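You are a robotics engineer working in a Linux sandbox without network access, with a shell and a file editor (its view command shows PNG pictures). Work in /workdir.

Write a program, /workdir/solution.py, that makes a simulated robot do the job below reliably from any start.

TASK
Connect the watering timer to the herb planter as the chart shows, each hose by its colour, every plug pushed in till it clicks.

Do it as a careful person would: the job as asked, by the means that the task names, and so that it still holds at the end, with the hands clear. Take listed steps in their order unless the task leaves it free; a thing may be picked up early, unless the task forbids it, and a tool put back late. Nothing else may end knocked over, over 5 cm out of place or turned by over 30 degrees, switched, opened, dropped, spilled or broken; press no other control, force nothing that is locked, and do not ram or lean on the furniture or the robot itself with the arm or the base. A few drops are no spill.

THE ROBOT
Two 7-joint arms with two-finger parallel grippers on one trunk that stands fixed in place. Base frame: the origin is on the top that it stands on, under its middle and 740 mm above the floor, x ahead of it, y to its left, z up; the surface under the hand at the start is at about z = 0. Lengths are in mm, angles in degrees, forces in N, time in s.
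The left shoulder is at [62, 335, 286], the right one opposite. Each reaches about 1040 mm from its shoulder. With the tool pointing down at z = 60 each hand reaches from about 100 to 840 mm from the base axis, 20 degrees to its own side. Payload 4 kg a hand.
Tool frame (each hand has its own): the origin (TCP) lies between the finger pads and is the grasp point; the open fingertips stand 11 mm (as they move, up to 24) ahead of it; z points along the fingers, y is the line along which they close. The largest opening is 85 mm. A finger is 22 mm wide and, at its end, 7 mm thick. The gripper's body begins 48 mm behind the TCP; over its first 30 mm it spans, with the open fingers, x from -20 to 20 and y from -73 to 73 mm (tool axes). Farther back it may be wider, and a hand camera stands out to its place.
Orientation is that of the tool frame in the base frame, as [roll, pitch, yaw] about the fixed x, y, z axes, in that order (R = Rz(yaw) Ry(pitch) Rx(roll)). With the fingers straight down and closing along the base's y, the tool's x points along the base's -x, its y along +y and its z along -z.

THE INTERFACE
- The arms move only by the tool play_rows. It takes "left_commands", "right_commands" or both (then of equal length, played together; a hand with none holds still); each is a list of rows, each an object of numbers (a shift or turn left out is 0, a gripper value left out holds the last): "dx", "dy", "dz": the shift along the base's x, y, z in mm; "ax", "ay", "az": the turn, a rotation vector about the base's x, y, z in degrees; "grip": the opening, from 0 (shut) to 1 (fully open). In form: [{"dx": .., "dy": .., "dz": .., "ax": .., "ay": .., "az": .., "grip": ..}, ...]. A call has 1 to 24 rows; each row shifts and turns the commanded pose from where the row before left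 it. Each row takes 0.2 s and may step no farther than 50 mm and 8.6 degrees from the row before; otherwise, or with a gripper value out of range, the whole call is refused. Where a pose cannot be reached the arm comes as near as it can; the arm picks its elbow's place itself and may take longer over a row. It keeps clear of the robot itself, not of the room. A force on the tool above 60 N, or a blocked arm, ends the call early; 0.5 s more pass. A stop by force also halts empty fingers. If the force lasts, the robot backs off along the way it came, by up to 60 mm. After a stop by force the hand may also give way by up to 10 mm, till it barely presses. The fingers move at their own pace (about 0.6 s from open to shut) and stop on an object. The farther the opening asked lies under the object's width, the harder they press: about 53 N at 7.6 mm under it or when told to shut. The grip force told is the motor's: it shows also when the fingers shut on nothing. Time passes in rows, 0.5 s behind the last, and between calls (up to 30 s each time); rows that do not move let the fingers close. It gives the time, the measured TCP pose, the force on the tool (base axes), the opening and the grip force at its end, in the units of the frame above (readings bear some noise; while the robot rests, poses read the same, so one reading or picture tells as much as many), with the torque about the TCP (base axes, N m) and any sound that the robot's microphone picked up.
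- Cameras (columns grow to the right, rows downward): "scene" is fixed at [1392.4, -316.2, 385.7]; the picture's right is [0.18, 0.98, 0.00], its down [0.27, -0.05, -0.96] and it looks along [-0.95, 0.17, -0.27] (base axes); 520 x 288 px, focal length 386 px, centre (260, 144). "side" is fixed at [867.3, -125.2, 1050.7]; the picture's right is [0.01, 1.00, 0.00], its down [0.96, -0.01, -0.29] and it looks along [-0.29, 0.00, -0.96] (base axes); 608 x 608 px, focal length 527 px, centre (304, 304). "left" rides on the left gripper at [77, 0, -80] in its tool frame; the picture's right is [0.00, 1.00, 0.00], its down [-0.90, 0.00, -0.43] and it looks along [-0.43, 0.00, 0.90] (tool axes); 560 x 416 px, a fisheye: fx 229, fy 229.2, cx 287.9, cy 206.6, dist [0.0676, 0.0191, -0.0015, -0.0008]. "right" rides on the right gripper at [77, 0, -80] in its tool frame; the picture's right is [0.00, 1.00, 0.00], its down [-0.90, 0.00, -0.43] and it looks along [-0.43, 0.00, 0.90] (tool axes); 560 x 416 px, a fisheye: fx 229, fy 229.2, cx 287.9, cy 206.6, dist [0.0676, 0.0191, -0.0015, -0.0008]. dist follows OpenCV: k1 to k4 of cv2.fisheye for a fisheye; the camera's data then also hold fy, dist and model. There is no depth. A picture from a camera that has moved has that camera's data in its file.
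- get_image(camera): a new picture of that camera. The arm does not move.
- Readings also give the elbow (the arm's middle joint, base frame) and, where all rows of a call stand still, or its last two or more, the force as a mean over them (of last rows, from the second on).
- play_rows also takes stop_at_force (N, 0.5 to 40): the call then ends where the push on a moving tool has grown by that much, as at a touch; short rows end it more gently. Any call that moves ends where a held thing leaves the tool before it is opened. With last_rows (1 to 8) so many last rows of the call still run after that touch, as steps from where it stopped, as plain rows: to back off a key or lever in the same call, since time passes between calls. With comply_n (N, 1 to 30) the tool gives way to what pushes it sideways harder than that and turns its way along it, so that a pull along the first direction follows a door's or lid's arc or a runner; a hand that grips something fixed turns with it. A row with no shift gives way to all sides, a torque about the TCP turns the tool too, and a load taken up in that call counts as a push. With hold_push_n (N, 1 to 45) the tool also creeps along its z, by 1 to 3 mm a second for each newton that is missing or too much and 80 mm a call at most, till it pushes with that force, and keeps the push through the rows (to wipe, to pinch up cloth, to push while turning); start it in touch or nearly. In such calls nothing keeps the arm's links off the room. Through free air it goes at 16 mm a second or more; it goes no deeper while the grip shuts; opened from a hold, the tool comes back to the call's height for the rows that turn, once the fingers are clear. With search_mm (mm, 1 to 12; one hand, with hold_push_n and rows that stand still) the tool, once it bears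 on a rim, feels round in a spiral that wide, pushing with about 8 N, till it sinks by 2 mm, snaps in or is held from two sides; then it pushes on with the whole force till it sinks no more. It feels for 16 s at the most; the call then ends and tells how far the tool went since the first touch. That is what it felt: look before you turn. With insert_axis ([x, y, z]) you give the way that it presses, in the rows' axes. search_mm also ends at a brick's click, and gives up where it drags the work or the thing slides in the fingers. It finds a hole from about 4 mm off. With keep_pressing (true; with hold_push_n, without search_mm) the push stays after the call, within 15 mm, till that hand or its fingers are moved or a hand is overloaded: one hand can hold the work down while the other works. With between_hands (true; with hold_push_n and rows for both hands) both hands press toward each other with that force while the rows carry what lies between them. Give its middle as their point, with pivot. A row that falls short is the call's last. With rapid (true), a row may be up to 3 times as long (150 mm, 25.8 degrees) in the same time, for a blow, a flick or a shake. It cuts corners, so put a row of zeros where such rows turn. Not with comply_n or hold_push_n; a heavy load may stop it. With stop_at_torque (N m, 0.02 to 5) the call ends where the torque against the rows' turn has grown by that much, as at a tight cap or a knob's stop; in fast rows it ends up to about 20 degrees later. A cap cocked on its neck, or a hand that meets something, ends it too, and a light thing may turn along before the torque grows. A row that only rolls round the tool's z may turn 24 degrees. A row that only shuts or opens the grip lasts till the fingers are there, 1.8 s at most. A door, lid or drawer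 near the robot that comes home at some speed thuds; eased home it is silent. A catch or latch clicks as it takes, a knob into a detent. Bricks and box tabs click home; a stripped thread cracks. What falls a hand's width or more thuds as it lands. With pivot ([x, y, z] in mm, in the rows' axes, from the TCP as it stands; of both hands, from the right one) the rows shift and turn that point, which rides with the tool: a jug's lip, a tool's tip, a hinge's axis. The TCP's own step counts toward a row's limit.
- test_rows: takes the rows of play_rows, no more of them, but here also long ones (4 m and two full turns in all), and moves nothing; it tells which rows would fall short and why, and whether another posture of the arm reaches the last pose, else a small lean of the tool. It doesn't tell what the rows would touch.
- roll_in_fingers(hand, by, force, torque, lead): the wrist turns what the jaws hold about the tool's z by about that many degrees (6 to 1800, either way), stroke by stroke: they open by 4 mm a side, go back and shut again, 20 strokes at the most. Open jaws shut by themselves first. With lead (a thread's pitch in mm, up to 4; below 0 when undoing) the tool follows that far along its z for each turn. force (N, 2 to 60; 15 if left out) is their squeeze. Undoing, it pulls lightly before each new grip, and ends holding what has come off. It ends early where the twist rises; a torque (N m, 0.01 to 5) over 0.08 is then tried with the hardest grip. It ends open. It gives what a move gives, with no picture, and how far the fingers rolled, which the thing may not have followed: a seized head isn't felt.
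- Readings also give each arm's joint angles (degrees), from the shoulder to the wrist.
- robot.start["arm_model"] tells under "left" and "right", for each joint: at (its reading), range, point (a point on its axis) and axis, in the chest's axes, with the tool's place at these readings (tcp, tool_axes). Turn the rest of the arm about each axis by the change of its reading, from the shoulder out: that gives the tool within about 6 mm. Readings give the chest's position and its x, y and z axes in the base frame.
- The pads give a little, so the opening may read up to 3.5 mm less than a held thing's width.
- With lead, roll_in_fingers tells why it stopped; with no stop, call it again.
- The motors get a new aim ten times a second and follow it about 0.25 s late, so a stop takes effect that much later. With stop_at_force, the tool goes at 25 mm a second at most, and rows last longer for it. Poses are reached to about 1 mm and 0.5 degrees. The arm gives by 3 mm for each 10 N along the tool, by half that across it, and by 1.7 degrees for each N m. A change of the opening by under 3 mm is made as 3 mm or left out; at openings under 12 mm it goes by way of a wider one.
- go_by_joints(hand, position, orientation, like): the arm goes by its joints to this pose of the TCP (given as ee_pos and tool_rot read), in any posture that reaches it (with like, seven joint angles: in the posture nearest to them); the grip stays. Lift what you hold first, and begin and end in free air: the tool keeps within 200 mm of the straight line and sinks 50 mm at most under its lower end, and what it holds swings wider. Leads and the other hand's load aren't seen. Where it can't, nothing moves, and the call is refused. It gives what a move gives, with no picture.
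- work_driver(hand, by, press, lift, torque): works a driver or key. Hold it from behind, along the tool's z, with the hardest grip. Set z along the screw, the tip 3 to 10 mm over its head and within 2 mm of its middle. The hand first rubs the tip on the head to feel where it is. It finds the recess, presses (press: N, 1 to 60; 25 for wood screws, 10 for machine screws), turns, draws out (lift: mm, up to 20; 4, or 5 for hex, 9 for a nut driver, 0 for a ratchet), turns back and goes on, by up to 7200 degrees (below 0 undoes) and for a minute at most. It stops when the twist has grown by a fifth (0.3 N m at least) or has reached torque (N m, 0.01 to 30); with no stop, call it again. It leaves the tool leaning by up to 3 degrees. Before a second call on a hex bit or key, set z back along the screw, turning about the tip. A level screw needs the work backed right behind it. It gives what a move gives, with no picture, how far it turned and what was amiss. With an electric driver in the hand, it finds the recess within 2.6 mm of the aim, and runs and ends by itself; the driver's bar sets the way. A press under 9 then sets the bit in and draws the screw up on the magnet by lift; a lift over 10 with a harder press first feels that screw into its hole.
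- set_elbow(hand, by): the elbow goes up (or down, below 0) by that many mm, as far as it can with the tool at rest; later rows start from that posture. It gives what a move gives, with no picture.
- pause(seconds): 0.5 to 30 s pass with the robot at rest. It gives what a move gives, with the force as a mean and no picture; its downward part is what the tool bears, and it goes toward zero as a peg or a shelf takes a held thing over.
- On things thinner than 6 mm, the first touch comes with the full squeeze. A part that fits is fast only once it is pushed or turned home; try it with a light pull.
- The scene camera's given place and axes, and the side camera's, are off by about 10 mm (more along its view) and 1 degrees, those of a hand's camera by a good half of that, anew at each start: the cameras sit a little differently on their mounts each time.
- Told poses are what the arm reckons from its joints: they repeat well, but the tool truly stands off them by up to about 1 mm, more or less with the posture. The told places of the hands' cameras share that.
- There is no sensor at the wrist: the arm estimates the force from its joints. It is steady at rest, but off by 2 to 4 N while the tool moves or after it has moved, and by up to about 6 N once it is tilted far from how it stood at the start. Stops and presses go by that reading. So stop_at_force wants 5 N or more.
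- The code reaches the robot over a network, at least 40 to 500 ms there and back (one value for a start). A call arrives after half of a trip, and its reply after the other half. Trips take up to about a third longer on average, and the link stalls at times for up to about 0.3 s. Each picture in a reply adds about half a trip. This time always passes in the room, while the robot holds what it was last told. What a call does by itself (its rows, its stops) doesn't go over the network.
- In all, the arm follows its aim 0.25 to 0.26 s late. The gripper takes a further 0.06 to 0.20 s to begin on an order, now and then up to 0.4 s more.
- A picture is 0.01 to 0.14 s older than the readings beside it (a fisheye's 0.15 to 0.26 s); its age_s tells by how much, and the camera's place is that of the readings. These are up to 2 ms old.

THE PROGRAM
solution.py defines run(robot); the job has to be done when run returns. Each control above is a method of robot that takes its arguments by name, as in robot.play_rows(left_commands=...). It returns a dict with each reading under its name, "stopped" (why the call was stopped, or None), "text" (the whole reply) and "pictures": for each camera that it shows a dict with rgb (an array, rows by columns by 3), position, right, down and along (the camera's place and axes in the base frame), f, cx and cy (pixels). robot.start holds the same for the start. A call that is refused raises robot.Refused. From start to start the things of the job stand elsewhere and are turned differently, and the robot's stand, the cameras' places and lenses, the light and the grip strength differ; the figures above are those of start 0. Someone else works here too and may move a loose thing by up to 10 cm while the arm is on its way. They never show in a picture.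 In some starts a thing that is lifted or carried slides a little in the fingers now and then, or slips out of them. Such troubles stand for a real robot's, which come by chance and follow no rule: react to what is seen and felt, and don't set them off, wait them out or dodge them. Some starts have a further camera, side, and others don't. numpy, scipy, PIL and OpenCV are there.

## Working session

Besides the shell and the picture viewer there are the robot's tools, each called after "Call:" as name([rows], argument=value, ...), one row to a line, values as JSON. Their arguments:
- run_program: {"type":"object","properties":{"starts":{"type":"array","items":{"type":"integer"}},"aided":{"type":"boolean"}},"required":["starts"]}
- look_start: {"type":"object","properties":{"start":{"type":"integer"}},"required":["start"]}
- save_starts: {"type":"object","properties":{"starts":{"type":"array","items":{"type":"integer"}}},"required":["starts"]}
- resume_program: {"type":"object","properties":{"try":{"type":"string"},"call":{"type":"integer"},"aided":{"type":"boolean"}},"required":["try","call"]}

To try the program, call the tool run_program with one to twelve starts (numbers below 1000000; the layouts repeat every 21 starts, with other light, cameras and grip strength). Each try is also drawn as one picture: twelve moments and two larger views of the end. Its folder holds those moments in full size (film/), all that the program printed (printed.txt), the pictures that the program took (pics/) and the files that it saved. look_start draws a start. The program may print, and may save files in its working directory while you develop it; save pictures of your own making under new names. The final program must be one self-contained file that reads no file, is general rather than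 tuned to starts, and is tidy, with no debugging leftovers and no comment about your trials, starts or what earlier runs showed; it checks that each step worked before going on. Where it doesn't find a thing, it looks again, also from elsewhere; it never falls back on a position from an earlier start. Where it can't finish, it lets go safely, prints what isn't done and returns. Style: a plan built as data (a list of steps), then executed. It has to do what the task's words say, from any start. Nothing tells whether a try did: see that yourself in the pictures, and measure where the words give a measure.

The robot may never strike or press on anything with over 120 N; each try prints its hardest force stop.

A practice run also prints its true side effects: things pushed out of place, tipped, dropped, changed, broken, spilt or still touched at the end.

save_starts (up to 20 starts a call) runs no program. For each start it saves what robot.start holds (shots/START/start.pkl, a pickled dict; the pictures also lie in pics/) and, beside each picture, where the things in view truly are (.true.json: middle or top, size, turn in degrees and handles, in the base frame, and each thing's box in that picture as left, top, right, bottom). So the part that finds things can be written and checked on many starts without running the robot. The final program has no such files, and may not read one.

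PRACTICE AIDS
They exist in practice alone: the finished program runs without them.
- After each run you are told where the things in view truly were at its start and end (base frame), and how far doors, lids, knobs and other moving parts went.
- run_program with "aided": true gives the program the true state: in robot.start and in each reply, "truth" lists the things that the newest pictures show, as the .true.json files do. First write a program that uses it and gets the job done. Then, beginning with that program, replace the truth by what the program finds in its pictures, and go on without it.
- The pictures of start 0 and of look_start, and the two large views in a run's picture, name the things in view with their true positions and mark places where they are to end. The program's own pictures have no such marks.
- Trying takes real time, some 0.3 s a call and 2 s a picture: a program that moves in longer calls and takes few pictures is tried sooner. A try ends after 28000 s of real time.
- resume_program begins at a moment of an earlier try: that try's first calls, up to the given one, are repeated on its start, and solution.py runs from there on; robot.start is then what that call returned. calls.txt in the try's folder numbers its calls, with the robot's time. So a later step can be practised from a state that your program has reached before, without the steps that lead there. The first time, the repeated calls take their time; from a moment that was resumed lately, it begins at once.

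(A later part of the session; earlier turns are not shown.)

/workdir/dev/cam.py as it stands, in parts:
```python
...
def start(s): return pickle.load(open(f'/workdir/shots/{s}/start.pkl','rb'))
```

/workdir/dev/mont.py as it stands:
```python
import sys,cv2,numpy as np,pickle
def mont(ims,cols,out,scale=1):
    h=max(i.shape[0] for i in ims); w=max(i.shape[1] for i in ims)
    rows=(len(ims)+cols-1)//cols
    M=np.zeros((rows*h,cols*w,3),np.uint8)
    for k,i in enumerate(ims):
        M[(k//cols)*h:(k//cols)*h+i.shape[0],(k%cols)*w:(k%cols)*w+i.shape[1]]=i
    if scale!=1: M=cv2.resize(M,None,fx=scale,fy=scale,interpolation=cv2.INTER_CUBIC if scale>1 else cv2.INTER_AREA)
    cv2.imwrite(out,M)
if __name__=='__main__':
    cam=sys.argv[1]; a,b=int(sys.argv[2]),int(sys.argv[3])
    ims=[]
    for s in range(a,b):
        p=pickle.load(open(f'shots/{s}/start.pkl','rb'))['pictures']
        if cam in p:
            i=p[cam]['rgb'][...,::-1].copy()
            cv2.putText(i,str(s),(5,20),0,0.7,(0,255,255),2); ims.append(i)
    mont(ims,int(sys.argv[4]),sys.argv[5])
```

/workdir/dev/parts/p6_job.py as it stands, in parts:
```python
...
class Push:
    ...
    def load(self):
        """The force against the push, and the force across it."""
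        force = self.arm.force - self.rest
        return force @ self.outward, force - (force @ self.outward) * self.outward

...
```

```bash
cd /workdir/dev; cat parts/p2_boxes.py parts/p3_chart.py parts/p4_plugs.py parts/p5_hands.py
```

```text
# ---------------------------------------------------------------- the timer and the planter

SOCKET_HEIGHT = 45.0
# The table's edge runs this far out from the faces of the boxes.
TABLE_EDGE = 240.0


@dataclass
class Box:
    """The timer or the planter: a row of three sockets on its front face, and its bulk."""
    name: str
    spacing: float
    size: tuple
    middle: np.ndarray = None
    outward: np.ndarray = None
    labels: list = None

    @property
    def across(self):
        """Along the face, to the right for someone who faces it."""
        return np.cross(UP, self.outward)

    def socket(self, index):
        return self.middle + self.across * self.spacing * (index - 1)

    def point(self, across, out, height):
        return (self.middle * [1, 1, 0] + np.multiply.outer(across, self.across)
                + np.multiply.outer(out, self.outward) + np.multiply.outer(height, UP))

    def local(self, points):
        """Across, out from the face, and height."""
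        return (points - self.middle * [1, 1, 0]) @ np.array([self.across, self.outward, UP]).T

    def distance(self, points):
        length, depth, height = self.size
        beyond = np.abs(self.local(points) - [0, -depth / 2, 0]) - [length / 2, depth / 2, height]
        return np.linalg.norm(np.maximum(beyond, 0), axis=-1) + np.minimum(beyond.max(axis=-1), 0)


def greenness(view):
    red, green, blue = np.moveaxis(view.rgb, -1, 0)
    return (green - 0.7 * red - 0.3 * blue) / (view.rgb.mean(axis=-1) + 0.12)


def face_grid(centre, across, half_width, half_height, pitch=1.0):
    """Points on an upright face, laid out like the pixels of a picture of it."""
    right, up = np.meshgrid(np.arange(-half_width, half_width + 0.01, pitch),
                            np.arange(half_height, -half_height - 0.01, -pitch))
    return centre + right[..., None] * across + up[..., None] * UP, right, up


def likeness(a, b):
    a, b = a - a.mean(), b - b.mean()
    return float((a * b).sum() / (np.sqrt((a * a).sum() * (b * b).sum()) + 1e-9))


def find_socket_row(view, spacing):
    """The best row of three green discs at this spacing, as (likeness, middle, outward)."""
    green = greenness(view)
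    x, y = np.meshgrid(np.arange(-480, 481, 3.0), np.arange(-480, 481, 3.0))
    level = np.stack([x + view.place[0], y + view.place[1], np.full_like(x, SOCKET_HEIGHT)], -1)
    flat = view.sample(level, green)
    spots = cv2.GaussianBlur(flat, (0, 0), 2) - cv2.GaussianBlur(flat, (0, 0), 5)
    peaks = (spots == cv2.dilate(spots, np.ones((7, 7)))) & (spots > 0.015)
    centres = level[peaks][np.argsort(-spots[peaks])[:150]]
    best = (0.0, None, None)
    for a, b in permutations(centres, 2):
        if abs(np.linalg.norm(b - a) / (2 * spacing) - 1) > 0.08:
            continue
        middle, outward = (a + b) / 2, np.cross(unit(b - a), UP)
        if unit(view.place - middle) @ outward < 0.15:
            continue
        points, right, up = face_grid(middle, (b - a) / (2 * spacing), spacing + 24, 22, 2.0)
        discs = np.hypot(np.minimum(np.abs(right), np.abs(np.abs(right) - spacing)), up)
        score = likeness(view.sample(points, green), ramp(discs, 15, 8))
        if score > best[0]:
            best = (score, middle, outward)
    return best


def find_disc(view, centre, across):
    """The pixel of the middle of the socket disc near centre, or None if it isn't seen whole."""
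    patch = view.sample(face_grid(centre, across, 30, 30)[0], greenness(view))
    radius = np.hypot(*face_grid(centre, across, 15, 15)[1:])
    scores = cv2.matchTemplate(patch, ((radius < 11) & (radius > 3.5)).astype(np.float32), cv2.TM_CCOEFF_NORMED)
    _, score, _, (column, row) = cv2.minMaxLoc(scores)
    if score < 0.6:
        return None
    centre = centre + (column - 15) * across + (15 - row) * UP
    angles = np.linspace(0, 2 * np.pi, 48, endpoint=False)
    spokes = np.outer(np.cos(angles), across) + np.outer(np.sin(angles), UP)
    radii = np.arange(6.5, 15.6, 0.25)
    terms = np.c_[np.cos(angles), np.sin(angles), np.ones(48), np.cos(2 * angles), np.sin(2 * angles)]
    for _ in range(3):
        colours = view.sample(centre + spokes[:, None] * radii[:, None])
        outside = colours[:, -5:].mean(axis=1)
        step = colours[:, :5].mean(axis=1) - outside
        usual = np.median(step, axis=0)
        contrast = step @ usual / (usual @ usual + 1e-9)
        clean = (contrast > 0.6) & (contrast < 1.5)
        if clean.mean() < 0.85:
            return None
        inside = (colours[clean] - outside[clean, None]) @ usual / (step[clean] @ usual)[:, None]
        edge = np.clip(inside, -0.2, 1.2).sum(axis=1) * 0.25
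        fit = np.linalg.lstsq(terms[clean], edge, rcond=None)[0]
        centre = centre + fit[0] * across + fit[1] * UP
    return view.project(centre) if np.std(terms[clean] @ fit - edge) < 0.35 else None


def adjust(box, arm, views):
    """Fit the box's pose and the camera's seat together to the discs in these views."""
    seen = [(view, index, find_disc(view, box.socket(index), box.across)) for view in views for index in range(3)]
    seen = [sight for sight in seen if sight[2] is not None]

    def misses(values):
        box.middle, box.outward = values[6:9].copy(), heading(values[9])
        pixels = [view.project(box.socket(index), values[:6]) - pixel for view, index, pixel in seen]
        return np.r_[np.ravel(pixels) / 0.25, values[:3] / 5.0, values[3:6] / 0.6, (values[8] - SOCKET_HEIGHT) / 0.2]

    if len(seen) < 3:
        return 0
    fit = least_squares(misses, np.r_[arm.mount, box.middle, yaw_of(box.outward)], loss="soft_l1", f_scale=2.0)
    arm.mount = fit.x[:6]
    return int((np.linalg.norm(misses(fit.x)[:-7].reshape(-1, 2), axis=1) < 4.0).sum())


def label_of(view, box, index):
    """The ink of the label above a socket."""
    grid = face_grid(box.socket(index) + 33 * UP, box.across, min(box.spacing / 2 - 6, 48), 17, 0.5)[0]
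    grey = view.sample(grid).mean(axis=-1)
    ink = np.abs(grey - np.median(grey[-6:]))
    rows, columns = np.nonzero(ink > 0.55 * ink.max())
    return ink[max(rows.min() - 2, 0):rows.max() + 3, max(columns.min() - 2, 0):columns.max() + 3]


# Tool places (shift from the rest place, yaw, tilt) from which a hand looks for its box.
SEARCH_LOOKS = (((40, 0, -100), -135, 15), ((90, 60, -130), -135, 20), ((0, -90, -80), -135, 15),
                ((-60, 0, -60), -190, 20), ((60, 0, -60), -80, 20), ((0, 100, -60), -135, 25))
# Tool places (across, out, height, turn, tilt) from which it measures the sockets.
SOCKET_LOOKS = ((0, 100, 170, 0, 35), (0, 110, 130, 85, 10), (50, 90, 90, 45, 20), (0, 90, 90, 0, 25),
                (0, 55, 70, 0, 15), (-50, 90, 90, -45, 20), (0, 110, 130, -85, 10), (0, 120, 200, 0, 10))


def survey_box(arm, box):
    """Find the box, measure it and the camera's seat, and note its labels."""
    best = (0.0, None, None)
    for shift, yaw, tilt in SEARCH_LOOKS:
        view = arm.look_from(arm.rest + shift, tool_frame(yaw, tilt))
        best = max(best, find_socket_row(view, box.spacing), key=lambda row: row[0])
        if best[0] > 0.7:
            break
    if best[0] < 0.58:
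        raise Trouble(f"the {box.name} was not found")
    box.middle, box.outward = best[1:]
    views = []
    for across, out, height, swing, tilt in SOCKET_LOOKS:
        views.append(arm.look_from(box.point(across, out, height), tool_frame(yaw_of(-box.outward) + swing, tilt)))
        if len(views) == 1 and not adjust(box, arm, views + [view]):
            raise Trouble(f"the sockets of the {box.name} were not seen")
    adjust(box, arm, views)
    if adjust(box, arm, views) < 9:
        raise Trouble(f"the sockets of the {box.name} could not be measured")
    box.labels = [label_of(views[0], box, index) for index in range(3)]


# ---------------------------------------------------------------- the chart

COLOURS = ("red", "blue", "yellow")
# Places on the chart count from the left end of its top bar; a cell is (left, top, width, height).
BAR_LENGTH, BAR_PITCH = 170.0, 50.0
NUMBER_CELL, HERB_CELL = (-56, -34, 54, 56), (172, -34, 134, 56)
# Tool places (across, out, height, turn, tilt) at the timer from which the hand looks for the chart.
CHART_LOOKS = ((0, -70, 345, 0, 22), (70, -100, 345, 30, 22), (-60, -70, 345, -30, 22), (0, -130, 345, 80, 0),
               (0, 0, 345, 0, 25), (150, -120, 345, 0, 22), (0, -130, 345, -80, 0))


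def find_bars(view, sheet):
    """The colours of the chart's bars from the top down, and the map from the chart to the sheet."""
    def bars(colour):
        labels = cv2.connectedComponents((view.sample(sheet, view.tint(colour)) > 0.5).astype(np.uint8))[1]
        for label in 1 + np.flatnonzero(np.bincount(labels.ravel())[1:] > 250):
            points = np.argwhere(labels == label)[:, ::-1].astype(float)
            middle = points.mean(axis=0)
            (width, length), axes = np.linalg.eigh(np.cov(points.T))
            along = axes[:, 1] * np.sign(axes[0, 1])
            if length > 50 * width and along[0] > 0.7:
                yield colour, middle + np.outer(np.percentile((points - middle) @ along, [0.5, 99.5]), along)

    layout = np.array([(x, row * BAR_PITCH) for row in range(3) for x in (0, BAR_LENGTH)])
    best = (2.5, None, None)
    for triple in product(*(list(bars(colour)) for colour in COLOURS)):
        colours, ends = zip(*sorted(triple, key=lambda bar: bar[1][:, 1].mean()))
        ends = np.vstack(ends)
        pitches = np.linalg.norm(ends[4:] - ends[:2], axis=1) / np.linalg.norm(ends[1] - ends[0]) * BAR_LENGTH / 2
        mapping = cv2.findHomography(layout, ends)[0]
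        if mapping is not None and np.all(np.abs(pitches / BAR_PITCH - 1) < 0.4):
            miss = np.abs(cv2.perspectiveTransform(layout[None], mapping)[0] - ends).max()
            best = min(best, (miss, colours, mapping), key=lambda fit: fit[0])
    return best[1:]


def match(label, cell):
    """How well the label's ink is found in a cell of the chart, at the size that fits best."""
    best = 0.0
    for scale, stretch in product(np.arange(0.5, 0.85, 0.02), (0.93, 1.0, 1.07)):
        ink = cv2.resize(label, None, fx=scale, fy=scale * stretch, interpolation=cv2.INTER_AREA)
        if ink.shape[0] <= cell.shape[0] and ink.shape[1] <= cell.shape[1]:
            best = max(best, cv2.matchTemplate(cell, cv2.GaussianBlur(ink, (0, 0), 0.8), cv2.TM_CCOEFF_NORMED).max())
    return best


def sockets_named(ink, mapping, cell, box):
    """For each row of the chart the socket whose label stands in its cell, or None if in doubt."""
    left, top, width, height = cell
    cells = [cv2.warpPerspective(ink, mapping @ np.array([[1, 0, left], [0, 1, top + row * BAR_PITCH], [0, 0, 1]]),
                                 (width, height), flags=cv2.WARP_INVERSE_MAP | cv2.INTER_LINEAR) for row in range(3)]
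    scores = np.array([[match(label, cell) for label in box.labels] for cell in cells])
    note(box.name, (scores * 100).astype(int).tolist())
    second, best = sorted(permutations(range(3)), key=lambda order: scores[range(3), order].sum())[-2:]
    sure = scores[range(3), best].min() > 0.72 and scores[range(3), best].sum() > scores[range(3), second].sum() + 0.2
    return best if sure else None


def read_rows(view, timer, planter):
    """The chart's rows in this view, as (colour, timer's socket, planter's socket), or None."""
    across, up = np.meshgrid(np.arange(-420.0, 421.0), np.arange(280.0, -281.0, -1.0))
    sheet = timer.point(across, -270 - 0.55 * up, 130 + 0.83 * up)
    colours, mapping = find_bars(view, sheet)
    if colours is None:
        return None
    ink = -view.sample(sheet).mean(axis=-1)
    numbers, herbs = sockets_named(ink, mapping, NUMBER_CELL, timer), sockets_named(ink, mapping, HERB_CELL, planter)
    return list(zip(colours, numbers, herbs)) if numbers and herbs else None


def read_chart(arm, timer, planter):
    for across, out, height, swing, tilt in CHART_LOOKS:
        frame = tool_frame(yaw_of(-timer.outward) + swing, tilt)
        rows = read_rows(arm.look_from(timer.point(across, out, height), frame, FULL_GAP), timer, planter)
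        if rows:
            return rows
    raise Trouble("the chart could not be read")


# ---------------------------------------------------------------- plugs

PLUG_RADIUS = 8.0
PIN_TIP = 30.0
# The round parts of a plug as rings: (place along the axis from the body's middle, radius).
BODY_RINGS = ((-15.0, 6.3), (-11.0, 8.3), (15.0, 8.3))
PIN_RINGS = ((15.0, 3.0), (28.5, 3.0), (PIN_TIP, 2.3))
SLEEVE_RINGS = ((-23.0, 3.3), (-15.0, 4.5))
HOSE_RINGS = ((-34.0, 2.8), (-23.0, 2.8))


@dataclass
class Plug:
    """The middle of a plug's body, and where its pin points; pitch is upward."""
    colour: str
    centre: np.ndarray
    yaw: float
    pitch: float = 0.0
    misfit: float = 0.0

    @property
    def axis(self):
        return heading(self.yaw) * np.cos(np.radians(self.pitch)) + UP * np.sin(np.radians(self.pitch))

    @property
    def tip(self):
        return self.centre + PIN_TIP * self.axis

    def rings(self, rings):
        side, angles = heading(self.yaw + 90), np.linspace(0, 2 * np.pi, 16, endpoint=False)
        circle = np.outer(np.cos(angles), side) + np.outer(np.sin(angles), np.cross(self.axis, side))
        return np.vstack([self.centre + along * self.axis + radius * circle for along, radius in rings])

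    def moved(self, shift, rotation):
        """The plug after it has been turned about the origin and then shifted."""
        axis = rotation @ self.axis
        return Plug(self.colour, shift + rotation @ self.centre, yaw_of(axis), np.degrees(np.arcsin(axis[2])))

    def distance(self, points):
        """How far the points are from the axis between the sleeve and the pin's tip."""
        along = np.clip((points - self.centre) @ self.axis, -23.0, PIN_TIP)
        return np.linalg.norm(points - self.centre - along[..., None] * self.axis, axis=-1)


def hidden(view, point, boxes):
    line = np.linspace(point, view.place, 60)
    return any(box.distance(line).min() < 0 for box in boxes)


def spot_plugs(view, colour, boxes):
    """Plugs of this colour as if they lay on the table, the clearest first."""
    pitch = 1.5
    x, y = np.meshgrid(np.arange(-390, 391, pitch), np.arange(-390, 391, pitch))
    level = np.stack([x + view.place[0], y + view.place[1], np.full_like(x, PLUG_RADIUS)], -1)
    tint, brass, dark = view.tint(colour), view.tint("yellow"), ramp(view.hsv[..., 2], 0.55, 0.25)
    thick = cv2.GaussianBlur(view.sample(level, tint), (0, 0), 5.5 / pitch)
    peaks = (thick == cv2.dilate(thick, np.ones((17, 17)))) & (thick > 0.55)
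    yaws = np.arange(0.0, 360.0, 6.0)
    ahead = np.array([heading(yaw) for yaw in yaws])[:, None]
    side = np.cross(UP, ahead)

    def mean(image, centre, alongs, offsets):
        along, offset = np.array(list(product(alongs, offsets))).T
        return view.sample(centre + along[:, None] * ahead + offset[:, None] * side, image).mean(axis=1)

    found = []
    for centre in level[peaks][np.argsort(-thick[peaks])[:25]]:
        if hidden(view, centre, boxes):
            continue
        body = mean(tint, centre, (-11, -5, 0, 5, 11), (-5, 0, 5))
        around = np.maximum(mean(tint, centre, (-10, 0, 10), (-15, 15)), mean(tint, centre, (-24, 24), (-7, 7)))
        ends = mean(dark, centre, (-18, -20, -22), (-1, 1)) + mean(brass, centre, (20, 23, 26), (0,))
        scores = body - around + 0.2 * ends
        best = int(np.argmax(scores))
        if scores[best] > 0.65:
            found.append(Plug(colour, centre, yaws[best], misfit=1.0 - scores[best]))
    return sorted(found, key=lambda plug: plug.misfit)


def cover(pixels, outline, spread, blur):
    """How much of each pixel lies inside the convex outline of the points."""
    corners = outline[cv2.convexHull(outline.astype(np.float32), returnPoints=False).ravel()]
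    edges = np.roll(corners, -1, axis=0) - corners
    normals = np.c_[edges[:, 1], -edges[:, 0]] / (np.linalg.norm(edges, axis=1, keepdims=True) + 1e-9)
    outside = (pixels @ normals.T - (corners * normals).sum(axis=1)).max(axis=1)
    return 0.5 - 0.5 * np.tanh((outside - spread) / blur)


class Silhouette:
    """The pixels round a plug in one view, to be compared with its model."""

    def __init__(self, view, plug, margin):
        outline = view.project(plug.rings(SLEEVE_RINGS + BODY_RINGS + PIN_RINGS))
        scale = view.focal[0] / np.linalg.norm(plug.centre - view.place)
        size = np.array(view.rgb.shape[1::-1])
        low = np.clip(outline.min(axis=0) - margin * scale, 0, size - 2).astype(int)
        high = np.clip(outline.max(axis=0) + margin * scale, low + 2, size).astype(int)
        rows, columns = np.mgrid[low[1]:high[1], low[0]:high[0]].reshape(2, -1)
        tints = {colour: view.tint(colour)[rows, columns] for colour in COLOURS}
        self.view, self.pixels = view, np.c_[columns, rows].astype(float)
        self.free = 1 - np.max([tints[colour] for colour in ("red", "blue") if colour != plug.colour], axis=0)
        value = view.hsv[rows, columns, 2]
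        inside = tints[plug.colour] > 0.9
        bright = np.median(value[inside]) if inside.any() else 1.0
        self.dark = ramp(value, 0.6 * bright, 0.3 * bright)
        self.body, self.brass = tints[plug.colour] * ramp(value, 0.3 * bright, 0.6 * bright), tints["yellow"]

    def misses(self, plug, spread, blur):
        parts = ((BODY_RINGS, spread, blur), (PIN_RINGS, 0.0, blur), (SLEEVE_RINGS, 0.0, blur), (HOSE_RINGS, 0.0, 1.5))
        body, pin, sleeve, hose = (cover(self.pixels, self.view.project(plug.rings(rings)), grow, soft)
                                   for rings, grow, soft in parts)
        along = (self.view.place - plug.centre) @ plug.axis
        from_behind, from_ahead = ramp(along, -10.0, -20.0), ramp(along, 10.0, 20.0)
        pin, sleeve = pin * (1 - body * (1 - from_ahead)), sleeve * (1 - body * (1 - from_behind))
        sleeve = sleeve * (1 - hose * from_behind)
        body = np.maximum(body * (1 - pin), hose) * (1 - sleeve)
        if plug.colour == "yellow":
            tinted = [body + 0.8 * pin - np.maximum(self.body, self.brass * (1 - self.dark * (1 - pin)))]
        else:
            tinted = [body - self.body, 0.4 * (0.8 * pin - self.brass)]
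        return (np.array(tinted + [0.6 * (sleeve - self.dark)]) * self.free).ravel()

    def misfit(self, plug):
        """The share of the body's outline that is left empty, or is overrun by its tint."""
        outline = self.view.project(plug.rings(BODY_RINGS))
        inside = cover(self.pixels, outline, -1.0, 0.3)
        rim = cover(self.pixels, outline, 3.5, 0.3) - cover(self.pixels, outline, 1.5, 0.3)
        empty = (inside * (1 - np.maximum.reduce([self.body, self.brass, self.dark])) * self.free).sum() / (inside.sum() + 1e-6)
        return empty + 0.5 * (rim * self.body).sum() / (rim.sum() + 1e-6) + (inside.sum() < 20)


def fit_plug(views, guess):
    """The plug's pose from its outlines in these views; either end of the guess may be the pin."""
    def plug_at(values):
        return Plug(guess.colour, values[:3].copy(), wrap(values[3]), values[4])

    def fit(values, shapes, blur):
        def misses(trial):
            priors = [(trial[2] - PLUG_RADIUS) / 10.0, trial[4] / 25.0, 3.0 * trial[5]]
            return np.concatenate([shape.misses(plug_at(trial), trial[5], blur) for shape in shapes] + [priors])
        return least_squares(misses, values, x_scale=[1, 1, 1, 3, 3, 0.3], max_nfev=25, ftol=1e-4)

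    shapes = [Silhouette(view, guess, 18.0) for view in views]
    starts = ((guess.yaw, guess.pitch), (guess.yaw + 180, -guess.pitch), (guess.yaw, -45), (guess.yaw + 180, -45))
    values = min((fit(np.r_[guess.centre, yaw, pitch, 0.0], shapes, 1.5) for yaw, pitch in starts),
                 key=lambda result: result.cost).x
    shapes = [Silhouette(view, plug_at(values), 4.0) for view in views]
    plug = plug_at(fit(values, shapes, 0.7).x)
    plug.misfit = max(shape.misfit(plug) for shape in shapes)
    return plug


# ---------------------------------------------------------------- ways to take hold

FINGERTIP = 23.5
# The bulk of the nearly shut gripper, the wrist and the camera, as corner points in the tool's axes.
HAND_BULK = np.array(
    [(sx * x, sy * y, z) for x, y, z in ((11, 22, 23), (11, 22, -12), (14, 46, -28), (18, 57, -50), (20, 66, -66),
                                         (20, 66, -82), (40, 18, -95), (44, 20, -150), (20, 46, -150))
     for sx in (-1, 1) for sy in (-1, 1)]
    + [(x, y, z) for x in (60, 98) for y in (-24, 24) for z in (-72, -130)], float)
# Heights for the fingertips: just over the table, and just over a hose that lies on it.
OVER_TABLE, OVER_HOSE = 1.2, 6.8


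@dataclass
class Hold:
    """Where the plug sits between the pads: its middle in the tool's axes, and the tool's tilt to it."""
    colour: str
    x: float
    z: float
    slant: float

    @classmethod
    def of(cls, plug, position, frame):
        centre, axis = (plug.centre - position) @ frame, plug.axis @ frame
        return cls(plug.colour, centre[0], centre[2], np.degrees(np.arctan2(axis[2], -axis[0])))

    def point(self, along, up=0.0):
        """A point of the plug in the tool's axes."""
        cos, sin = np.cos(np.radians(self.slant)), np.sin(np.radians(self.slant))
        return np.array([self.x - along * cos - up * sin, 0.0, self.z + along * sin - up * cos])

    @property
    def tip(self):
        return self.point(PIN_TIP)

    @property
    def firm(self):
        """Whether the pads have enough of the body to push it, and leave its front free."""
        return -10.0 < self.x < 1.5 and self.z < FINGERTIP - 0.3


@dataclass
class Grasp:
    position: np.ndarray
    frame: np.ndarray
    gap: float
    away: np.ndarray
    cost: float


@dataclass
class Sweep:
    start: np.ndarray
    frame: np.ndarray
    way: np.ndarray
    length: float
    goal: np.ndarray
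    cost: float


def clearance(position, frame, boxes):
    bulk = position + HAND_BULK @ frame.T
    return min(box.distance(bulk).min() for box in boxes)


def crowding(points, plug, views):
    """How many of the points lie in another hose: they look tinted from every side."""
    points = points[plug.distance(points) > 10.5]
    if not len(points):
        return 0
    tinted = [sum(view.sample(points[None], view.tint(colour)) for colour in COLOURS if colour != plug.colour)
              for view in views]
    return int((np.min(tinted, axis=0) > 0.5).sum())


def finger_room(grasp):
    """Points that the fingers pass on their way down to the grasp."""
    side = np.arange(10.0, grasp.gap / 2 + 8.5, 2.0)
    tips = grasp.position + np.array(list(product(np.linspace(-11, 11, 7), np.r_[side, -side], [FINGERTIP]))) @ grasp.frame.T
    return np.vstack([tips + up * grasp.away for up in (1.5, 6, 13, 22, 32)])


def grasps(plug, box):
    """Ways to set the fingers round the plug, or round its hose just behind it."""
    for tilt, roll in product((15, 20, 11, 30, 0, 42), (0, 8, -8)):
        frame, away = tool_frame(plug.yaw, tilt, roll), turn(heading(plug.yaw) * roll) @ UP
        for gap, along, lowest in product((28, 22), (-3, 1, -8, 7, -13, 12, -36), (OVER_TABLE, OVER_HOSE)):
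            tip = plug.centre + along * plug.axis + 5.0 * frame[:, 2]
            corner = tip[2] - 11.0 * abs(frame[2, 0]) - (gap / 2 + 7.0) * abs(frame[2, 1])
            lift = max(lowest - corner, 0.0) / away[2] * (box.local(tip)[1] < TABLE_EDGE + 18)
            if lift < (4.3 if along > -20 else 2.0):
                cost = (abs(tilt - plug.pitch - 15) / 15 + abs(roll) / 8 + abs(along + 3) / 5
                        + (28 - gap) / 10 + lift / 4)
                yield Grasp(tip + lift * away - FINGERTIP * frame[:, 2], frame, gap, away, cost)


def sweeps(plug, box, boxes):
    """Ways to slide the plug over the table with the fingertips, set behind it or on top of it."""
    side = heading(plug.yaw + 90)
    for way, turned in product((side, -side, box.outward), (False, True)):
        frame = tool_frame(yaw_of(way), -15) if turned else tool_frame(yaw_of(-way), 15)
        behind = PLUG_RADIUS + 4 + PIN_TIP * abs(way @ plug.axis)
        for onto in range(0, 32, 2):
            corner = np.r_[plug.centre[:2], OVER_HOSE] + (onto - behind) * way
            start = corner - 11.0 * frame[:, 0] * np.sign(frame[:, 0] @ way) - FINGERTIP * frame[:, 2]
            if clearance(start, frame, boxes) > 2.5:
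                for gain in (28, 45, 65, 90):
                    yield Sweep(start, frame, way, gain + 4 - onto, plug.centre + gain * way, gain / 50 + onto / 8 + 0.3 * turned)
                break


def marks_seen(view, hold):
    """Where the body's front edge and the sleeve's foot are seen along the tool's x, or None."""
    x, y = np.meshgrid(np.arange(-70.0, 50.0, 0.2), np.arange(-6.0, 6.1, 1.0))
    points = view.tcp + np.stack([x, y, np.full_like(x, hold.z)], -1) @ view.tool.T
    tint = view.sample(points, view.tint(hold.colour))
    bright = view.sample(points[5:8], view.hsv[..., 2]).mean(axis=0)
    wide = np.flatnonzero((tint > 0.5).mean(axis=0) > 0.8)
    if len(wide) < 10:
        return None
    front = inside = wide[0]
    while front > 0 and tint[:, front].max() > 0.5:
        front -= 1
    rear = slice(inside, inside + 190)
    darkest = inside + np.argmin(bright[rear])
    level = (bright[darkest] + np.median(bright[max(darkest - 45, 0):darkest - 20])) / 2
    foot = darkest - np.argmax(bright[darkest::-1] > level)
    return x[0, [front, foot]]


def marks_of(view, hold):
    """Where these marks belong with the plug held like this."""
    camera = (view.place - view.tcp) @ view.tool
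    points = np.array([hold.point(15, PLUG_RADIUS), hold.point(-15, 4.5)])
    return camera[0] + (points[:, 0] - camera[0]) * (hold.z - camera[2]) / (points[:, 2] - camera[2])
```

Call:
resume_program(try="015_start37", call=64)

```text
start 37: the program ran to its end; ended at 160 s after 25 calls; force stops 0; side effects: herbs yellow hose a is still touched; picture: runs/016_start37/film.png
truly, at the start (base frame, mm): red hose middle [404.0, -230.0, 5.0]; red hose plug middle [616.0, -445.0, 8.0], turned -129.0 degrees; red hose plug middle [194.0, -14.0, 8.0], turned -125.0 degrees; blue hose middle [469.0, -107.0, 3.0]; blue hose plug middle [695.0, -314.0, 8.0], turned -132.0 degrees; blue hose plug middle [242.0, 100.0, 8.0], turned -132.0 degrees; yellow hose middle [465.0, -273.0, 3.0]; yellow hose plug middle [700.0, -470.0, 8.0], turned -130.0 degrees; yellow hose plug middle [223.0, -86.0, 8.0], turned -125.0 degrees; watering chart middle [277.0, -581.0, 133.0], turned 123.0 degrees
truly, at the end (base frame, mm): red hose middle [391.0, -236.0, 5.0]; red hose plug middle [615.0, -445.0, 9.0], turned -130.0 degrees; red hose plug middle [188.0, -7.0, 9.0], turned -144.0 degrees; blue hose middle [469.0, -107.0, 3.0]; blue hose plug middle [695.0, -314.0, 8.0], turned -132.0 degrees; blue hose plug middle [242.0, 100.0, 8.0], turned -132.0 degrees; yellow hose middle [395.0, -170.0, 11.0]; yellow hose plug middle [452.0, -326.0, 45.0], turned 135.0 degrees; yellow hose plug middle [164.0, -32.0, 9.0], turned -142.0 degrees; watering chart middle [277.0, -581.0, 133.0], turned 123.0 degrees
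RESULT True
```

Call:
resume_program(try="015_start7", call=127)

```text
start 7: the program ran to its end; ended at 231 s after 31 calls; force stops 0; side effects: herbs blue hose a is still touched; picture: runs/017_start7/film.png
truly, at the start (base frame, mm): red hose middle [567.0, -124.0, 7.0]; red hose plug middle [807.0, -309.0, 8.0], turned -121.0 degrees; red hose plug middle [369.0, 105.0, 8.0], turned -152.0 degrees; blue hose middle [516.0, -29.0, 6.0]; blue hose plug middle [691.0, -279.0, 10.0], turned -59.0 degrees; blue hose plug middle [315.0, 204.0, 8.0], turned -151.0 degrees; yellow hose middle [514.0, -41.0, 5.0]; yellow hose plug middle [784.0, -122.0, -22.0], turned -92.0 degrees; yellow hose plug middle [275.0, 139.0, 8.0], turned -127.0 degrees; watering chart middle [298.0, -491.0, 133.0], turned 134.0 degrees
truly, at the end (base frame, mm): red hose middle [575.0, -116.0, 7.0]; red hose plug middle [807.0, -315.0, 9.0], turned -140.0 degrees; red hose plug middle [360.0, 100.0, 9.0], turned -147.0 degrees; blue hose middle [510.0, -42.0, 12.0]; blue hose plug middle [565.0, -298.0, 45.0], turned -94.0 degrees; blue hose plug middle [325.0, 198.0, 9.0], turned -139.0 degrees; yellow hose middle [514.0, -41.0, 5.0]; yellow hose plug middle [784.0, -121.0, -24.0], turned -91.0 degrees; yellow hose plug middle [275.0, 140.0, 9.0], turned -128.0 degrees; watering chart middle [298.0, -491.0, 133.0], turned 134.0 degrees
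RESULT True
```

```bash
cd /workdir; cat runs/016_start37/notes.txt; echo; cat runs/017_start7/notes.txt; cat runs/017_start7/calls.txt | tail -35 | cut -c1-150
```

```text
[4] push d -3.3 u 0.1 z -0.5 | pitch 0.1 yaw 0.3 roll -0.3 | Fn 0.0 Fu 0.0 Fz 0.0
[5] push d 0.4 u -0.2 z -0.1 | pitch -0.1 yaw -0.2 roll -0.1 | Fn 0.9 Fu 0.4 Fz -0.9
[6] push d 2.6 u 0.2 z 0.9 | pitch -0.1 yaw -0.2 roll -0.1 | Fn 1.6 Fu 0.1 Fz -3.3
[7] push d 3.4 u 0.2 z 1.0 | pitch 0.8 yaw -0.0 roll 0.4 | Fn 6.2 Fu -2.2 Fz -7.6
[7] push d 3.4 u 0.2 z 1.0 | pitch 0.8 yaw -0.0 roll 0.4 | Fn 6.2 Fu -2.2 Fz -7.6
[8] push d 3.8 u 0.3 z 1.2 | pitch -0.3 yaw 0.3 roll -0.0 | Fn 8.1 Fu -0.3 Fz -4.7
[9] push d 4.5 u 0.2 z 0.9 | pitch -0.0 yaw -0.0 roll 0.1 | Fn 10.0 Fu -0.5 Fz -4.2
[10] push d 4.6 u 0.3 z 1.0 | pitch -0.2 yaw -0.3 roll 0.0 | Fn 12.8 Fu 1.4 Fz -2.5
[11] push d 8.1 u 0.2 z 0.8 | pitch -0.2 yaw 0.0 roll -0.1 | Fn 9.5 Fu -0.2 Fz -1.3
[12] push d 8.1 u 0.2 z 0.9 | pitch -0.1 yaw -0.1 roll 0.0 | Fn 12.8 Fu 0.1 Fz -0.6
[13] push d 8.4 u 0.3 z 0.8 | pitch -0.0 yaw -0.1 roll 0.4 | Fn 19.1 Fu 0.2 Fz -4.1
[14] push d 9.0 u 0.3 z 0.7 | pitch 0.3 yaw -0.1 roll 0.1 | Fn 21.6 Fu 0.5 Fz -2.4
[15] push d 9.5 u 0.3 z 0.3 | pitch -0.0 yaw 0.1 roll 0.1 | Fn 23.8 Fu 0.2 Fz -1.3
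[16] push d 9.7 u 0.4 z 0.3 | pitch -0.1 yaw 0.1 roll -0.0 | Fn 25.5 Fu 0.6 Fz -1.7
[17] push d 10.2 u 0.4 z 0.0 | pitch -0.0 yaw -0.2 roll -0.1 | Fn 28.7 Fu 1.1 Fz -2.8
[18] push d 10.7 u 0.4 z -0.0 | pitch 0.2 yaw -0.2 roll -0.0 | Fn 31.5 Fu -0.5 Fz -1.4
[19] push d 12.9 u 0.3 z -0.4 | pitch -0.5 yaw 0.2 roll 0.1 | Fn 33.4 Fu 2.1 Fz -1.5
   [20] heard snap
[20] push d 15.1 u 0.3 z -0.8 | pitch 0.3 yaw -0.2 roll -0.2 | Fn 32.9 Fu 1.4 Fz 0.1
RESULT True

[2] push d -2.6 u -0.0 z -0.1 | pitch -0.0 yaw 0.3 roll 0.0 | Fn 0.0 Fu 0.0 Fz 0.0
[3] push d 0.0 u -0.4 z 0.4 | pitch 0.0 yaw -0.2 roll 0.0 | Fn 1.2 Fu -3.2 Fz 0.0
[4] push d 1.1 u 0.2 z -0.1 | pitch 0.4 yaw -0.3 roll 0.1 | Fn 4.3 Fu -3.4 Fz -0.6
[5] push d 1.7 u 0.7 z 0.4 | pitch 0.4 yaw 0.1 roll 0.2 | Fn 7.2 Fu -3.6 Fz -1.0
[6] push d 2.1 u 0.9 z 0.7 | pitch 0.4 yaw -0.3 roll -0.0 | Fn 10.6 Fu -4.6 Fz -5.2
[7] push d 2.1 u 0.9 z 0.8 | pitch 0.6 yaw -0.1 roll -0.1 | Fn 14.9 Fu -7.1 Fz -5.4
[13] push d -3.2 u 0.2 z 0.9 | pitch 0.0 yaw 0.1 roll -0.1 | Fn 0.0 Fu 0.0 Fz 0.0
[14] push d -0.1 u 0.4 z 0.1 | pitch 0.5 yaw -0.5 roll 0.2 | Fn -0.6 Fu 0.6 Fz 0.7
[15] push d 2.5 u 0.2 z -0.1 | pitch -0.1 yaw -0.0 roll 0.1 | Fn -0.4 Fu -1.6 Fz 1.6
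[16] push d 3.3 u 1.2 z -0.2 | pitch 0.1 yaw 0.1 roll 0.0 | Fn 3.9 Fu -4.2 Fz 0.1
[16] push d 3.3 u 1.2 z -0.2 | pitch 0.1 yaw 0.1 roll 0.0 | Fn 3.9 Fu -4.2 Fz 0.1
[17] push d 3.8 u 1.5 z -0.2 | pitch 0.1 yaw -0.3 roll 0.2 | Fn 6.5 Fu -4.4 Fz 0.2
[18] push d 4.3 u 1.3 z -0.2 | pitch -0.0 yaw -0.1 roll -0.1 | Fn 9.3 Fu -4.4 Fz 0.7
[19] push d 5.2 u 1.1 z -0.0 | pitch -0.3 yaw -0.0 roll -0.2 | Fn 10.8 Fu -2.8 Fz 0.2
[20] push d 7.7 u 1.2 z -0.2 | pitch -0.3 yaw -0.0 roll -0.2 | Fn 12.2 Fu -3.7 Fz 0.5
[21] push d 8.8 u 1.2 z -0.2 | pitch 0.4 yaw 0.2 roll 0.2 | Fn 11.7 Fu -1.9 Fz -1.2
[22] push d 9.0 u 1.4 z -0.3 | pitch -0.0 yaw 0.1 roll 0.2 | Fn 17.3 Fu -1.4 Fz -3.1
[23] push d 9.4 u 1.4 z -0.7 | pitch 0.1 yaw -0.4 roll -0.2 | Fn 17.4 Fu -1.8 Fz 0.7
[24] push d 9.7 u 1.2 z -1.3 | pitch -0.2 yaw -0.2 roll 0.2 | Fn 21.2 Fu -1.2 Fz -0.8
[25] push d 10.0 u 1.3 z -1.2 | pitch 0.1 yaw 0.1 roll 0.1 | Fn 26.3 Fu -2.2 Fz -1.7
[26] push d 10.6 u 1.3 z -1.5 | pitch 0.0 yaw -0.1 roll -0.0 | Fn 27.1 Fu -2.1 Fz 1.4
   [27] heard snap
[27] push d 14.5 u 1.2 z -2.2 | pitch 0.0 yaw 0.0 roll -0.1 | Fn 24.8 Fu -2.2 Fz 0.9
RESULT True
124 183.7 s play_rows
125 186.7 s play_rows
126 188.3 s play_rows
127 188.4 s get_image
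128 189.5 s play_rows
129 190.5 s play_rows
130 191.5 s play_rows
131 192.4 s play_rows
132 193.4 s play_rows
133 194.4 s play_rows
134 195.5 s play_rows
135 196.4 s play_rows
136 197.4 s play_rows
137 198.4 s play_rows
138 199.4 s play_rows
139 200.4 s play_rows
140 201.4 s play_rows
141 202.4 s play_rows
142 203.4 s play_rows
143 204.4 s play_rows
144 205.4 s play_rows
145 206.4 s play_rows
146 207.4 s play_rows
147 208.4 s play_rows
148 211.0 s play_rows
149 213.6 s play_rows
150 216.2 s play_rows
151 218.8 s play_rows
152 221.4 s play_rows
153 224.0 s play_rows
154 226.6 s play_rows
155 227.6 s play_rows
156 228.6 s play_rows
157 229.6 s play_rows
158 230.6 s play_rows
```

```bash
cd /workdir; ls shots | tr '\n' ' '; ls runs | tr '\n' ' '; cat dev/off.py dev/tab.py dev/t18.py dev/t16.py dev/calls.py; ls shots/7 shots/7/pics; python - <<'E'
import json,glob
print(json.dumps(json.load(open(glob.glob('/workdir/shots/7/pics/*scene*.true.json')[0])))[:2500])
E
```

```text
0 1 10 11 12 13 14 15 16 17 18 19 2 20 21 22 23 24 25 26 27 28 29 3 30 31 32 33 34 35 36 37 38 39 4 5 6 7 8 9 003_start0 004_start0 004_start21 005_start0 006_start0 007_start0 008_start0 009_start0 009_start21 010_start1 010_start12 010_start17 010_start18 010_start2 010_start3 010_start4 010_start7 010_start8 010_start9 011_start10 011_start13 011_start24 011_start26 011_start30 011_start7 012_start7 013_start1 013_start21 014_start16 014_start4 015_start10 015_start2 015_start3 015_start37 015_start5 015_start7 016_start37 017_start7 import glob,json,pickle,sys,os
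from mont import mont
for _f in sorted(glob.glob('/workdir/dev/parts/p*.py')): exec(compile(open(_f).read(),_f,'exec'))
np.set_printoptions(suppress=True,linewidth=220,precision=1)
class FakeArm:
    def __init__(s,name): s.name=name; s.mount=np.zeros(6)
def views(run,keep=None):
    d=f'/workdir/runs/{run}'; L=pickle.load(open(d+'/log.pkl','rb')); arms={h:FakeArm(h) for h in('left','right')}; out=[]
    F=[f[:-4] for f in sorted(glob.glob(d+'/pics/*.png'),key=lambda f:int(os.path.basename(f).split('_')[0])) if f.endswith(('left.png','right.png')) and not os.path.basename(f).startswith('000')]
    if len(F)!=len(L): print('picture count',len(F),len(L))
    for e,f in zip(L,F[len(F)-len(L):] if len(F)>len(L) else F):
        if keep and not keep(e): continue
        assert f.endswith(e['hand'])
        p=json.load(open(f+'.json')); p['rgb']=cv2.imread(f+'.png')[...,::-1]
        a=arms[e['hand']]; a.position,a.frame,a.gap=e['tcp'],e['tool'],e['gap']; a.mount=e['mount']
        v=View(p,a); v.meta=e; v.no=e['no']; out.append(v)
    return out
def bgr(x): return np.ascontiguousarray(np.clip(x*190,0,255).astype(np.uint8)[...,::-1])
def label(i,t): cv2.putText(i,str(t),(5,20),0,0.6,(0,255,255),2); return i

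def startviews(s):
    st=pickle.load(open(f'/workdir/shots/{s}/start.pkl','rb')); out=[]
    class R: start=st
    for h in('left','right'): out.append(View(st['pictures'][h],Arm(R,h)))
    return out
def grey3(x): return np.repeat(x[...,None],3,-1)
import json,pickle,glob,numpy as np
for s in range(40):
    st=pickle.load(open(f'shots/{s}/start.pkl','rb'))
    th={}
    for f in glob.glob(f'shots/{s}/pics/*.true.json'):
        for t in json.load(open(f))['things']:
            th[(t['name'],tuple(t['centre']))]=t
    print(s,list(st['pictures']),'L',st['left_ee_pos'],st['left_tool_rot'],'R',st['right_ee_pos'],st['right_tool_rot'],'chest',st['chest position'])
    print('    ',[(k[0].replace(' hose plug',''),[int(x) for x in k[1]],int(t.get('yaw',0)),t.get('tilt')) for k,t in th.items() if not k[0].endswith('hose')])
from off import *
import sys
run=sys.argv[1]; nos=[int(x) for x in sys.argv[2:]]
V=views(run,lambda e:e['no'] in nos)
mont([label(bgr(v.rgb),v.no) for v in V],min(4,len(V)),'a.png')
from off import *
import sys
ims=[]
for run in sys.argv[1:]:
    V=[v for v in views(run,lambda e:e['tag'] in('shut','front'))]
    for v in V:
        c=v.project(v.tcp+v.tool@[0,0,20]).round()
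        im=bgr(cv2.getRectSubPix(v.rgb,(56,110),(float(c[0]),float(c[1]))))
        ims.append(label(cv2.resize(im,None,fx=3,fy=3,interpolation=cv2.INTER_CUBIC),v.no))
mont(ims,12,'a.png')
import pickle,sys,numpy as np
np.set_printoptions(suppress=True,linewidth=220,precision=0)
C=pickle.load(open(f'/workdir/runs/{sys.argv[1]}/calls.pkl','rb')); a,b=(int(x) for x in sys.argv[2:4])
for n,k,arg,r in C:
    if a<=n<=b:
        h=arg.get('hand') or ('left' if 'left_commands' in arg else 'right')
        print(n,h[0],'%.0fs'%r['time_s'],np.array(r[h+'_ee_pos']),np.array(r[h+'_tool_rot']),'q',np.array(r[h+'_joint angles']),'el',np.array(r[h+'_elbow']),'F',np.array(r[h+'_wrist_force']),'gap %.1f'%r[h+'_finger_gap'],(r['stopped'] or '')[:40],r.get('heard') or '')
shots/7:
pics
start.pkl

shots/7/pics:
000_left.json
000_left.png
000_left.true.json
000_right.json
000_right.png
000_right.true.json
000_scene.json
000_scene.png
000_scene.true.json
000_side.json
000_side.png
000_side.true.json
{"time_s": 0.0, "things": [{"name": "red hose", "centre": [567.0, -124.0, 7.0], "corners": [[382.0, 81.0, 8.0], [382.0, 81.0, 8.0], [783.0, -295.0, 8.0], [783.0, -295.0, 8.0]], "top_z": 12.0, "box": [215, 161, 330, 242]}, {"name": "red hose plug", "centre": [807.0, -309.0, 8.0], "size": [16.0, 16.0, 45.0], "yaw": -121.0, "tilt": 90, "foot_top_z": [-3.0, 19.0], "box": [199, 240, 216, 259]}, {"name": "red hose plug", "centre": [369.0, 105.0, 8.0], "size": [16.0, 16.0, 45.0], "yaw": -152.0, "tilt": 89, "foot_top_z": [-3.0, 20.0], "box": [330, 157, 341, 164]}, {"name": "blue hose", "centre": [516.0, -29.0, 6.0], "corners": [[333.0, 183.0, 8.0], [677.0, -256.0, 7.0], [677.0, -256.0, 7.0], [333.0, 183.0, 8.0]], "top_z": 14.0, "box": [232, 155, 354, 215]}, {"name": "blue hose plug", "centre": [691.0, -279.0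, 10.0], "size": [16.0, 16.0, 45.0], "yaw": -59.0, "tilt": 95, "foot_top_z": [0.0, 19.0], "box": [210, 211, 232, 222]}, {"name": "blue hose plug", "centre": [315.0, 204.0, 8.0], "size": [16.0, 16.0, 45.0], "yaw": -151.0, "tilt": 90, "foot_top_z": [0.0, 16.0], "box": [353, 151, 361, 158]}, {"name": "yellow hose", "centre": [514.0, -41.0, 5.0], "corners": [[297.0, 123.0, 8.0], [297.0, 123.0, 8.0], [760.0, -122.0, -9.0], [760.0, -122.0, -9.0]], "top_z": 8.0, "box": [281, 153, 333, 235]}, {"name": "yellow hose plug", "centre": [784.0, -122.0, -22.0], "size": [16.0, 16.0, 45.0], "yaw": -92.0, "tilt": 62, "foot_top_z": [-40.0, -4.0], "box": [299, 234, 311, 260]}, {"name": "yellow hose plug", "centre": [275.0, 139.0, 8.0], "size": [16.0, 16.0, 45.0], "yaw": -127.0, "tilt": 90, "foot_top_z": [0.0, 16.0], "box": [331, 148, 338, 155]}, {"name": "watering chart", "centre": [298.0, -491.0, 133.0], "size": [420.0, 193.0, 265.0], "yaw": 134.0, "tilt": 0, "foot_top_z": [0.0, 265.0], "box": [47, 72, 209, 195]}]}
```

```bash
cd /workdir; python - <<'E'
import json,pickle,glob,numpy as np,cv2
o=np.array([1,1,0])/2**.5; ac=np.cross([0,0,1],o)
ims=[]
for s in range(21):
    th={}
    for f in glob.glob(f'shots/{s}/pics/*.true.json'):
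        for t in json.load(open(f))['things']:
            th[(t['name'],tuple(t['centre']))]=t
    st=pickle.load(open(f'shots/{s}/start.pkl','rb'))
    sc=st['pictures']['scene']['position']
    print(s,'scene',np.round(sc),'side' in st['pictures'], end=' ')
    ch=[t for t in th.values() if 'chart' in t['name']]
    print([ (c['centre'],c['yaw']) for c in ch][:1])
    print('     ',[(k[0][0],int((np.array(k[1])-[487,-374,0])@ac),int((np.array(k[1])-[487,-374,0])@o),int(k[1][2]),int(t.get('yaw',0))) for k,t in th.items() if k[0].endswith('plug')])
E
```

```text
0 scene [1392. -316.  386.] True [([397.0, -503.0, 133.0], 140.0)]
      [('r', -193, 226, 8, -136), ('r', 420, 239, 8, -136), ('b', -71, 307, 8, -132), ('b', 540, 273, 8, -132), ('y', -50, 171, 8, -140), ('y', 560, 227, 8, -140)]
1 scene [1006. -242.  885.] True [([332.0, -617.0, 133.0], 148.0)]
      [('r', -212, 142, 8, -135), ('r', 400, 138, 8, -135), ('b', -110, 178, 8, -133), ('b', 502, 161, 8, -133), ('y', -207, 8, 8, -143), ('y', 399, 92, 8, -143)]
2 scene [1303. -153.  452.] True [([243.0, -573.0, 133.0], 146.0)]
      [('r', -15, 42, 8, -142), ('r', 592, 115, 8, -142), ('b', -78, 159, 8, -140), ('b', 532, 208, 8, -140), ('y', -183, 181, 8, -138), ('y', 428, 212, 8, -138)]
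3 scene [1332.  -54.  438.] True [([395.0, -538.0, 133.0], 149.0)]
      [('r', -181, 229, 8, -103), ('r', 401, 134, 8, -131), ('b', -188, 145, 8, -146), ('b', 418, 212, 8, -139), ('y', -71, 246, 8, -115), ('y', 525, 126, 8, -126)]
4 scene [1186. -131.  671.] True [([288.0, -511.0, 133.0], 145.0)]
      [('r', -16, 135, 8, -133), ('r', 593, 121, 8, -132), ('b', -144, 159, 8, -135), ('b', 458, 95, 8, -123), ('y', -29, 26, 8, -139), ('y', 582, 65, 8, -139)]
5 scene [1300. -510.  528.] True [([363.0, -624.0, 133.0], 123.0)]
      [('r', -104, 31, 8, -146), ('r', 494, 152, 8, -141), ('b', -95, 123, 8, -160), ('b', 499, 210, 8, -142), ('y', -147, 202, 8, -123), ('y', 446, 94, 8, -114)]
6 scene [1245. -601.  462.] True [([294.0, -598.0, 133.0], 130.0)]
      [('r', -207, 156, 8, -131), ('r', 404, 117, 8, -131), ('b', -108, 190, 8, -135), ('b', 504, 192, 8, -135), ('y', -132, 42, 8, -138), ('y', 478, 77, 8, -138)]
7 scene [1330. -303.  346.] True [([298.0, -491.0, 133.0], 134.0)]
      [('r', -180, 272, 8, -121), ('r', 422, 255, 8, -152), ('b', -77, 211, 10, -59), ('b', 530, 287, 8, -151), ('y', -31, 388, -22, -92), ('y', 512, 212, 8, -127)]
8 scene [1167. -442.  548.] True [([278.0, -514.0, 133.0], 144.0)]
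      [('r', -145, 151, 8, -130), ('r', 455, 42, 8, -126), ('b', -24, 38, 8, -119), ('b', 567, 127, 8, -151), ('y', -161, 35, 8, -144), ('y', 445, 120, 8, -144)]
9 scene [1285. -673.  372.] True [([352.0, -648.0, 133.0], 121.0)]
      [('r', -16, 190, 9, -91), ('r', 538, 41, 9, -147), ('b', -170, 157, 8, -131), ('b', 441, 113, 8, -131), ('y', -144, 20, 8, -128), ('y', 458, 67, 8, -139)]
10 scene [1173. -230.  702.] True [([316.0, -544.0, 133.0], 138.0)]
      [('r', -46, 39, 8, -137), ('r', 552, 132, 8, -142), ('b', -157, 28, 8, -159), ('b', 423, 77, 8, -117), ('y', -127, 101, 8, -136), ('y', 477, 33, 8, -143)]
11 scene [1349. -172.  332.] True [([315.0, -643.0, 133.0], 147.0)]
      [('r', -33, 150, 8, -99), ('r', 545, 23, 8, -124), ('b', -190, 196, 8, -122), ('b', 408, 71, 8, -126), ('y', -81, 62, 8, -140), ('y', 517, 181, 8, -146)]
12 scene [1303. -433.  486.] True [([372.0, -602.0, 133.0], 134.0)]
      [('r', -202, 115, 8, -128), ('r', 405, 38, 8, -128), ('b', 25, 110, 8, -131), ('b', 636, 62, 8, -130), ('y', -171, 152, 8, -130), ('y', 440, 99, 8, -130)]
13 scene [1287.  -38.  369.] True [([310.0, -578.0, 133.0], 145.0)]
      [('r', -172, 171, 8, -134), ('r', 441, 162, 8, -134), ('b', -103, 156, 8, -142), ('b', 506, 216, 8, -141), ('y', -93, 67, 8, -136), ('y', 519, 81, 8, -136)]
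14 scene [1254. -541.  382.] True [([247.0, -562.0, 133.0], 133.0)]
      [('r', -176, 92, 8, -137), ('r', 435, 115, 8, -137), ('b', -171, 155, 8, -141), ('b', 438, 216, 8, -141), ('y', -190, 53, 8, -133), ('y', 421, 32, 8, -133)]
15 scene [ 985. -502.  900.] True [([317.0, -615.0, 133.0], 139.0)]
      [('r', -133, 126, 8, -127), ('r', 474, 45, 8, -128), ('b', -233, 207, 8, -127), ('b', 371, 178, 8, -147), ('y', -55, 64, 8, -119), ('y', 538, 120, 8, -138)]
16 scene [1293. -509.  404.] True [([277.0, -581.0, 133.0], 123.0)]
      [('r', -141, 41, 8, -129), ('r', 461, 47, 8, -125), ('b', -104, 189, 8, -132), ('b', 508, 161, 8, -132), ('y', -217, 83, 8, -130), ('y', 390, 16, 8, -125)]
17 scene [1274. -652.  406.] True [([351.0, -582.0, 133.0], 120.0)]
      [('r', -46, 166, 8, -138), ('r', 564, 201, 8, -138), ('b', -224, 168, 8, -128), ('b', 381, 87, 8, -134), ('y', -45, 84, 8, -120), ('y', 550, 136, 8, -135)]
18 scene [1385. -148.  374.] True [([349.0, -645.0, 133.0], 144.0)]
      [('r', -25, 62, 8, -135), ('r', 586, 63, 8, -135), ('b', -168, 198, 8, -133), ('b', 443, 180, 8, -133), ('y', -94, 79, 8, -138), ('y', 517, 111, 8, -138)]
19 scene [1355. -217.  402.] True [([358.0, -598.0, 133.0], 139.0)]
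      [('r', -4, 63, 8, -131), ('r', 607, 16, 8, -131), ('b', -200, 150, 8, -137), ('b', 374, 59, 8, -153), ('y', -135, 89, 8, -141), ('y', 473, 167, 8, -142)]
20 scene [1156.  -23.  698.] True [([341.0, -574.0, 133.0], 145.0)]
      [('r', -204, 55, 8, -142), ('r', 402, 142, 8, -143), ('b', -139, 147, 8, -139), ('b', 472, 185, 8, -139), ('y', -60, 93, 8, -122), ('y', 550, 84, 8, -136)]
```

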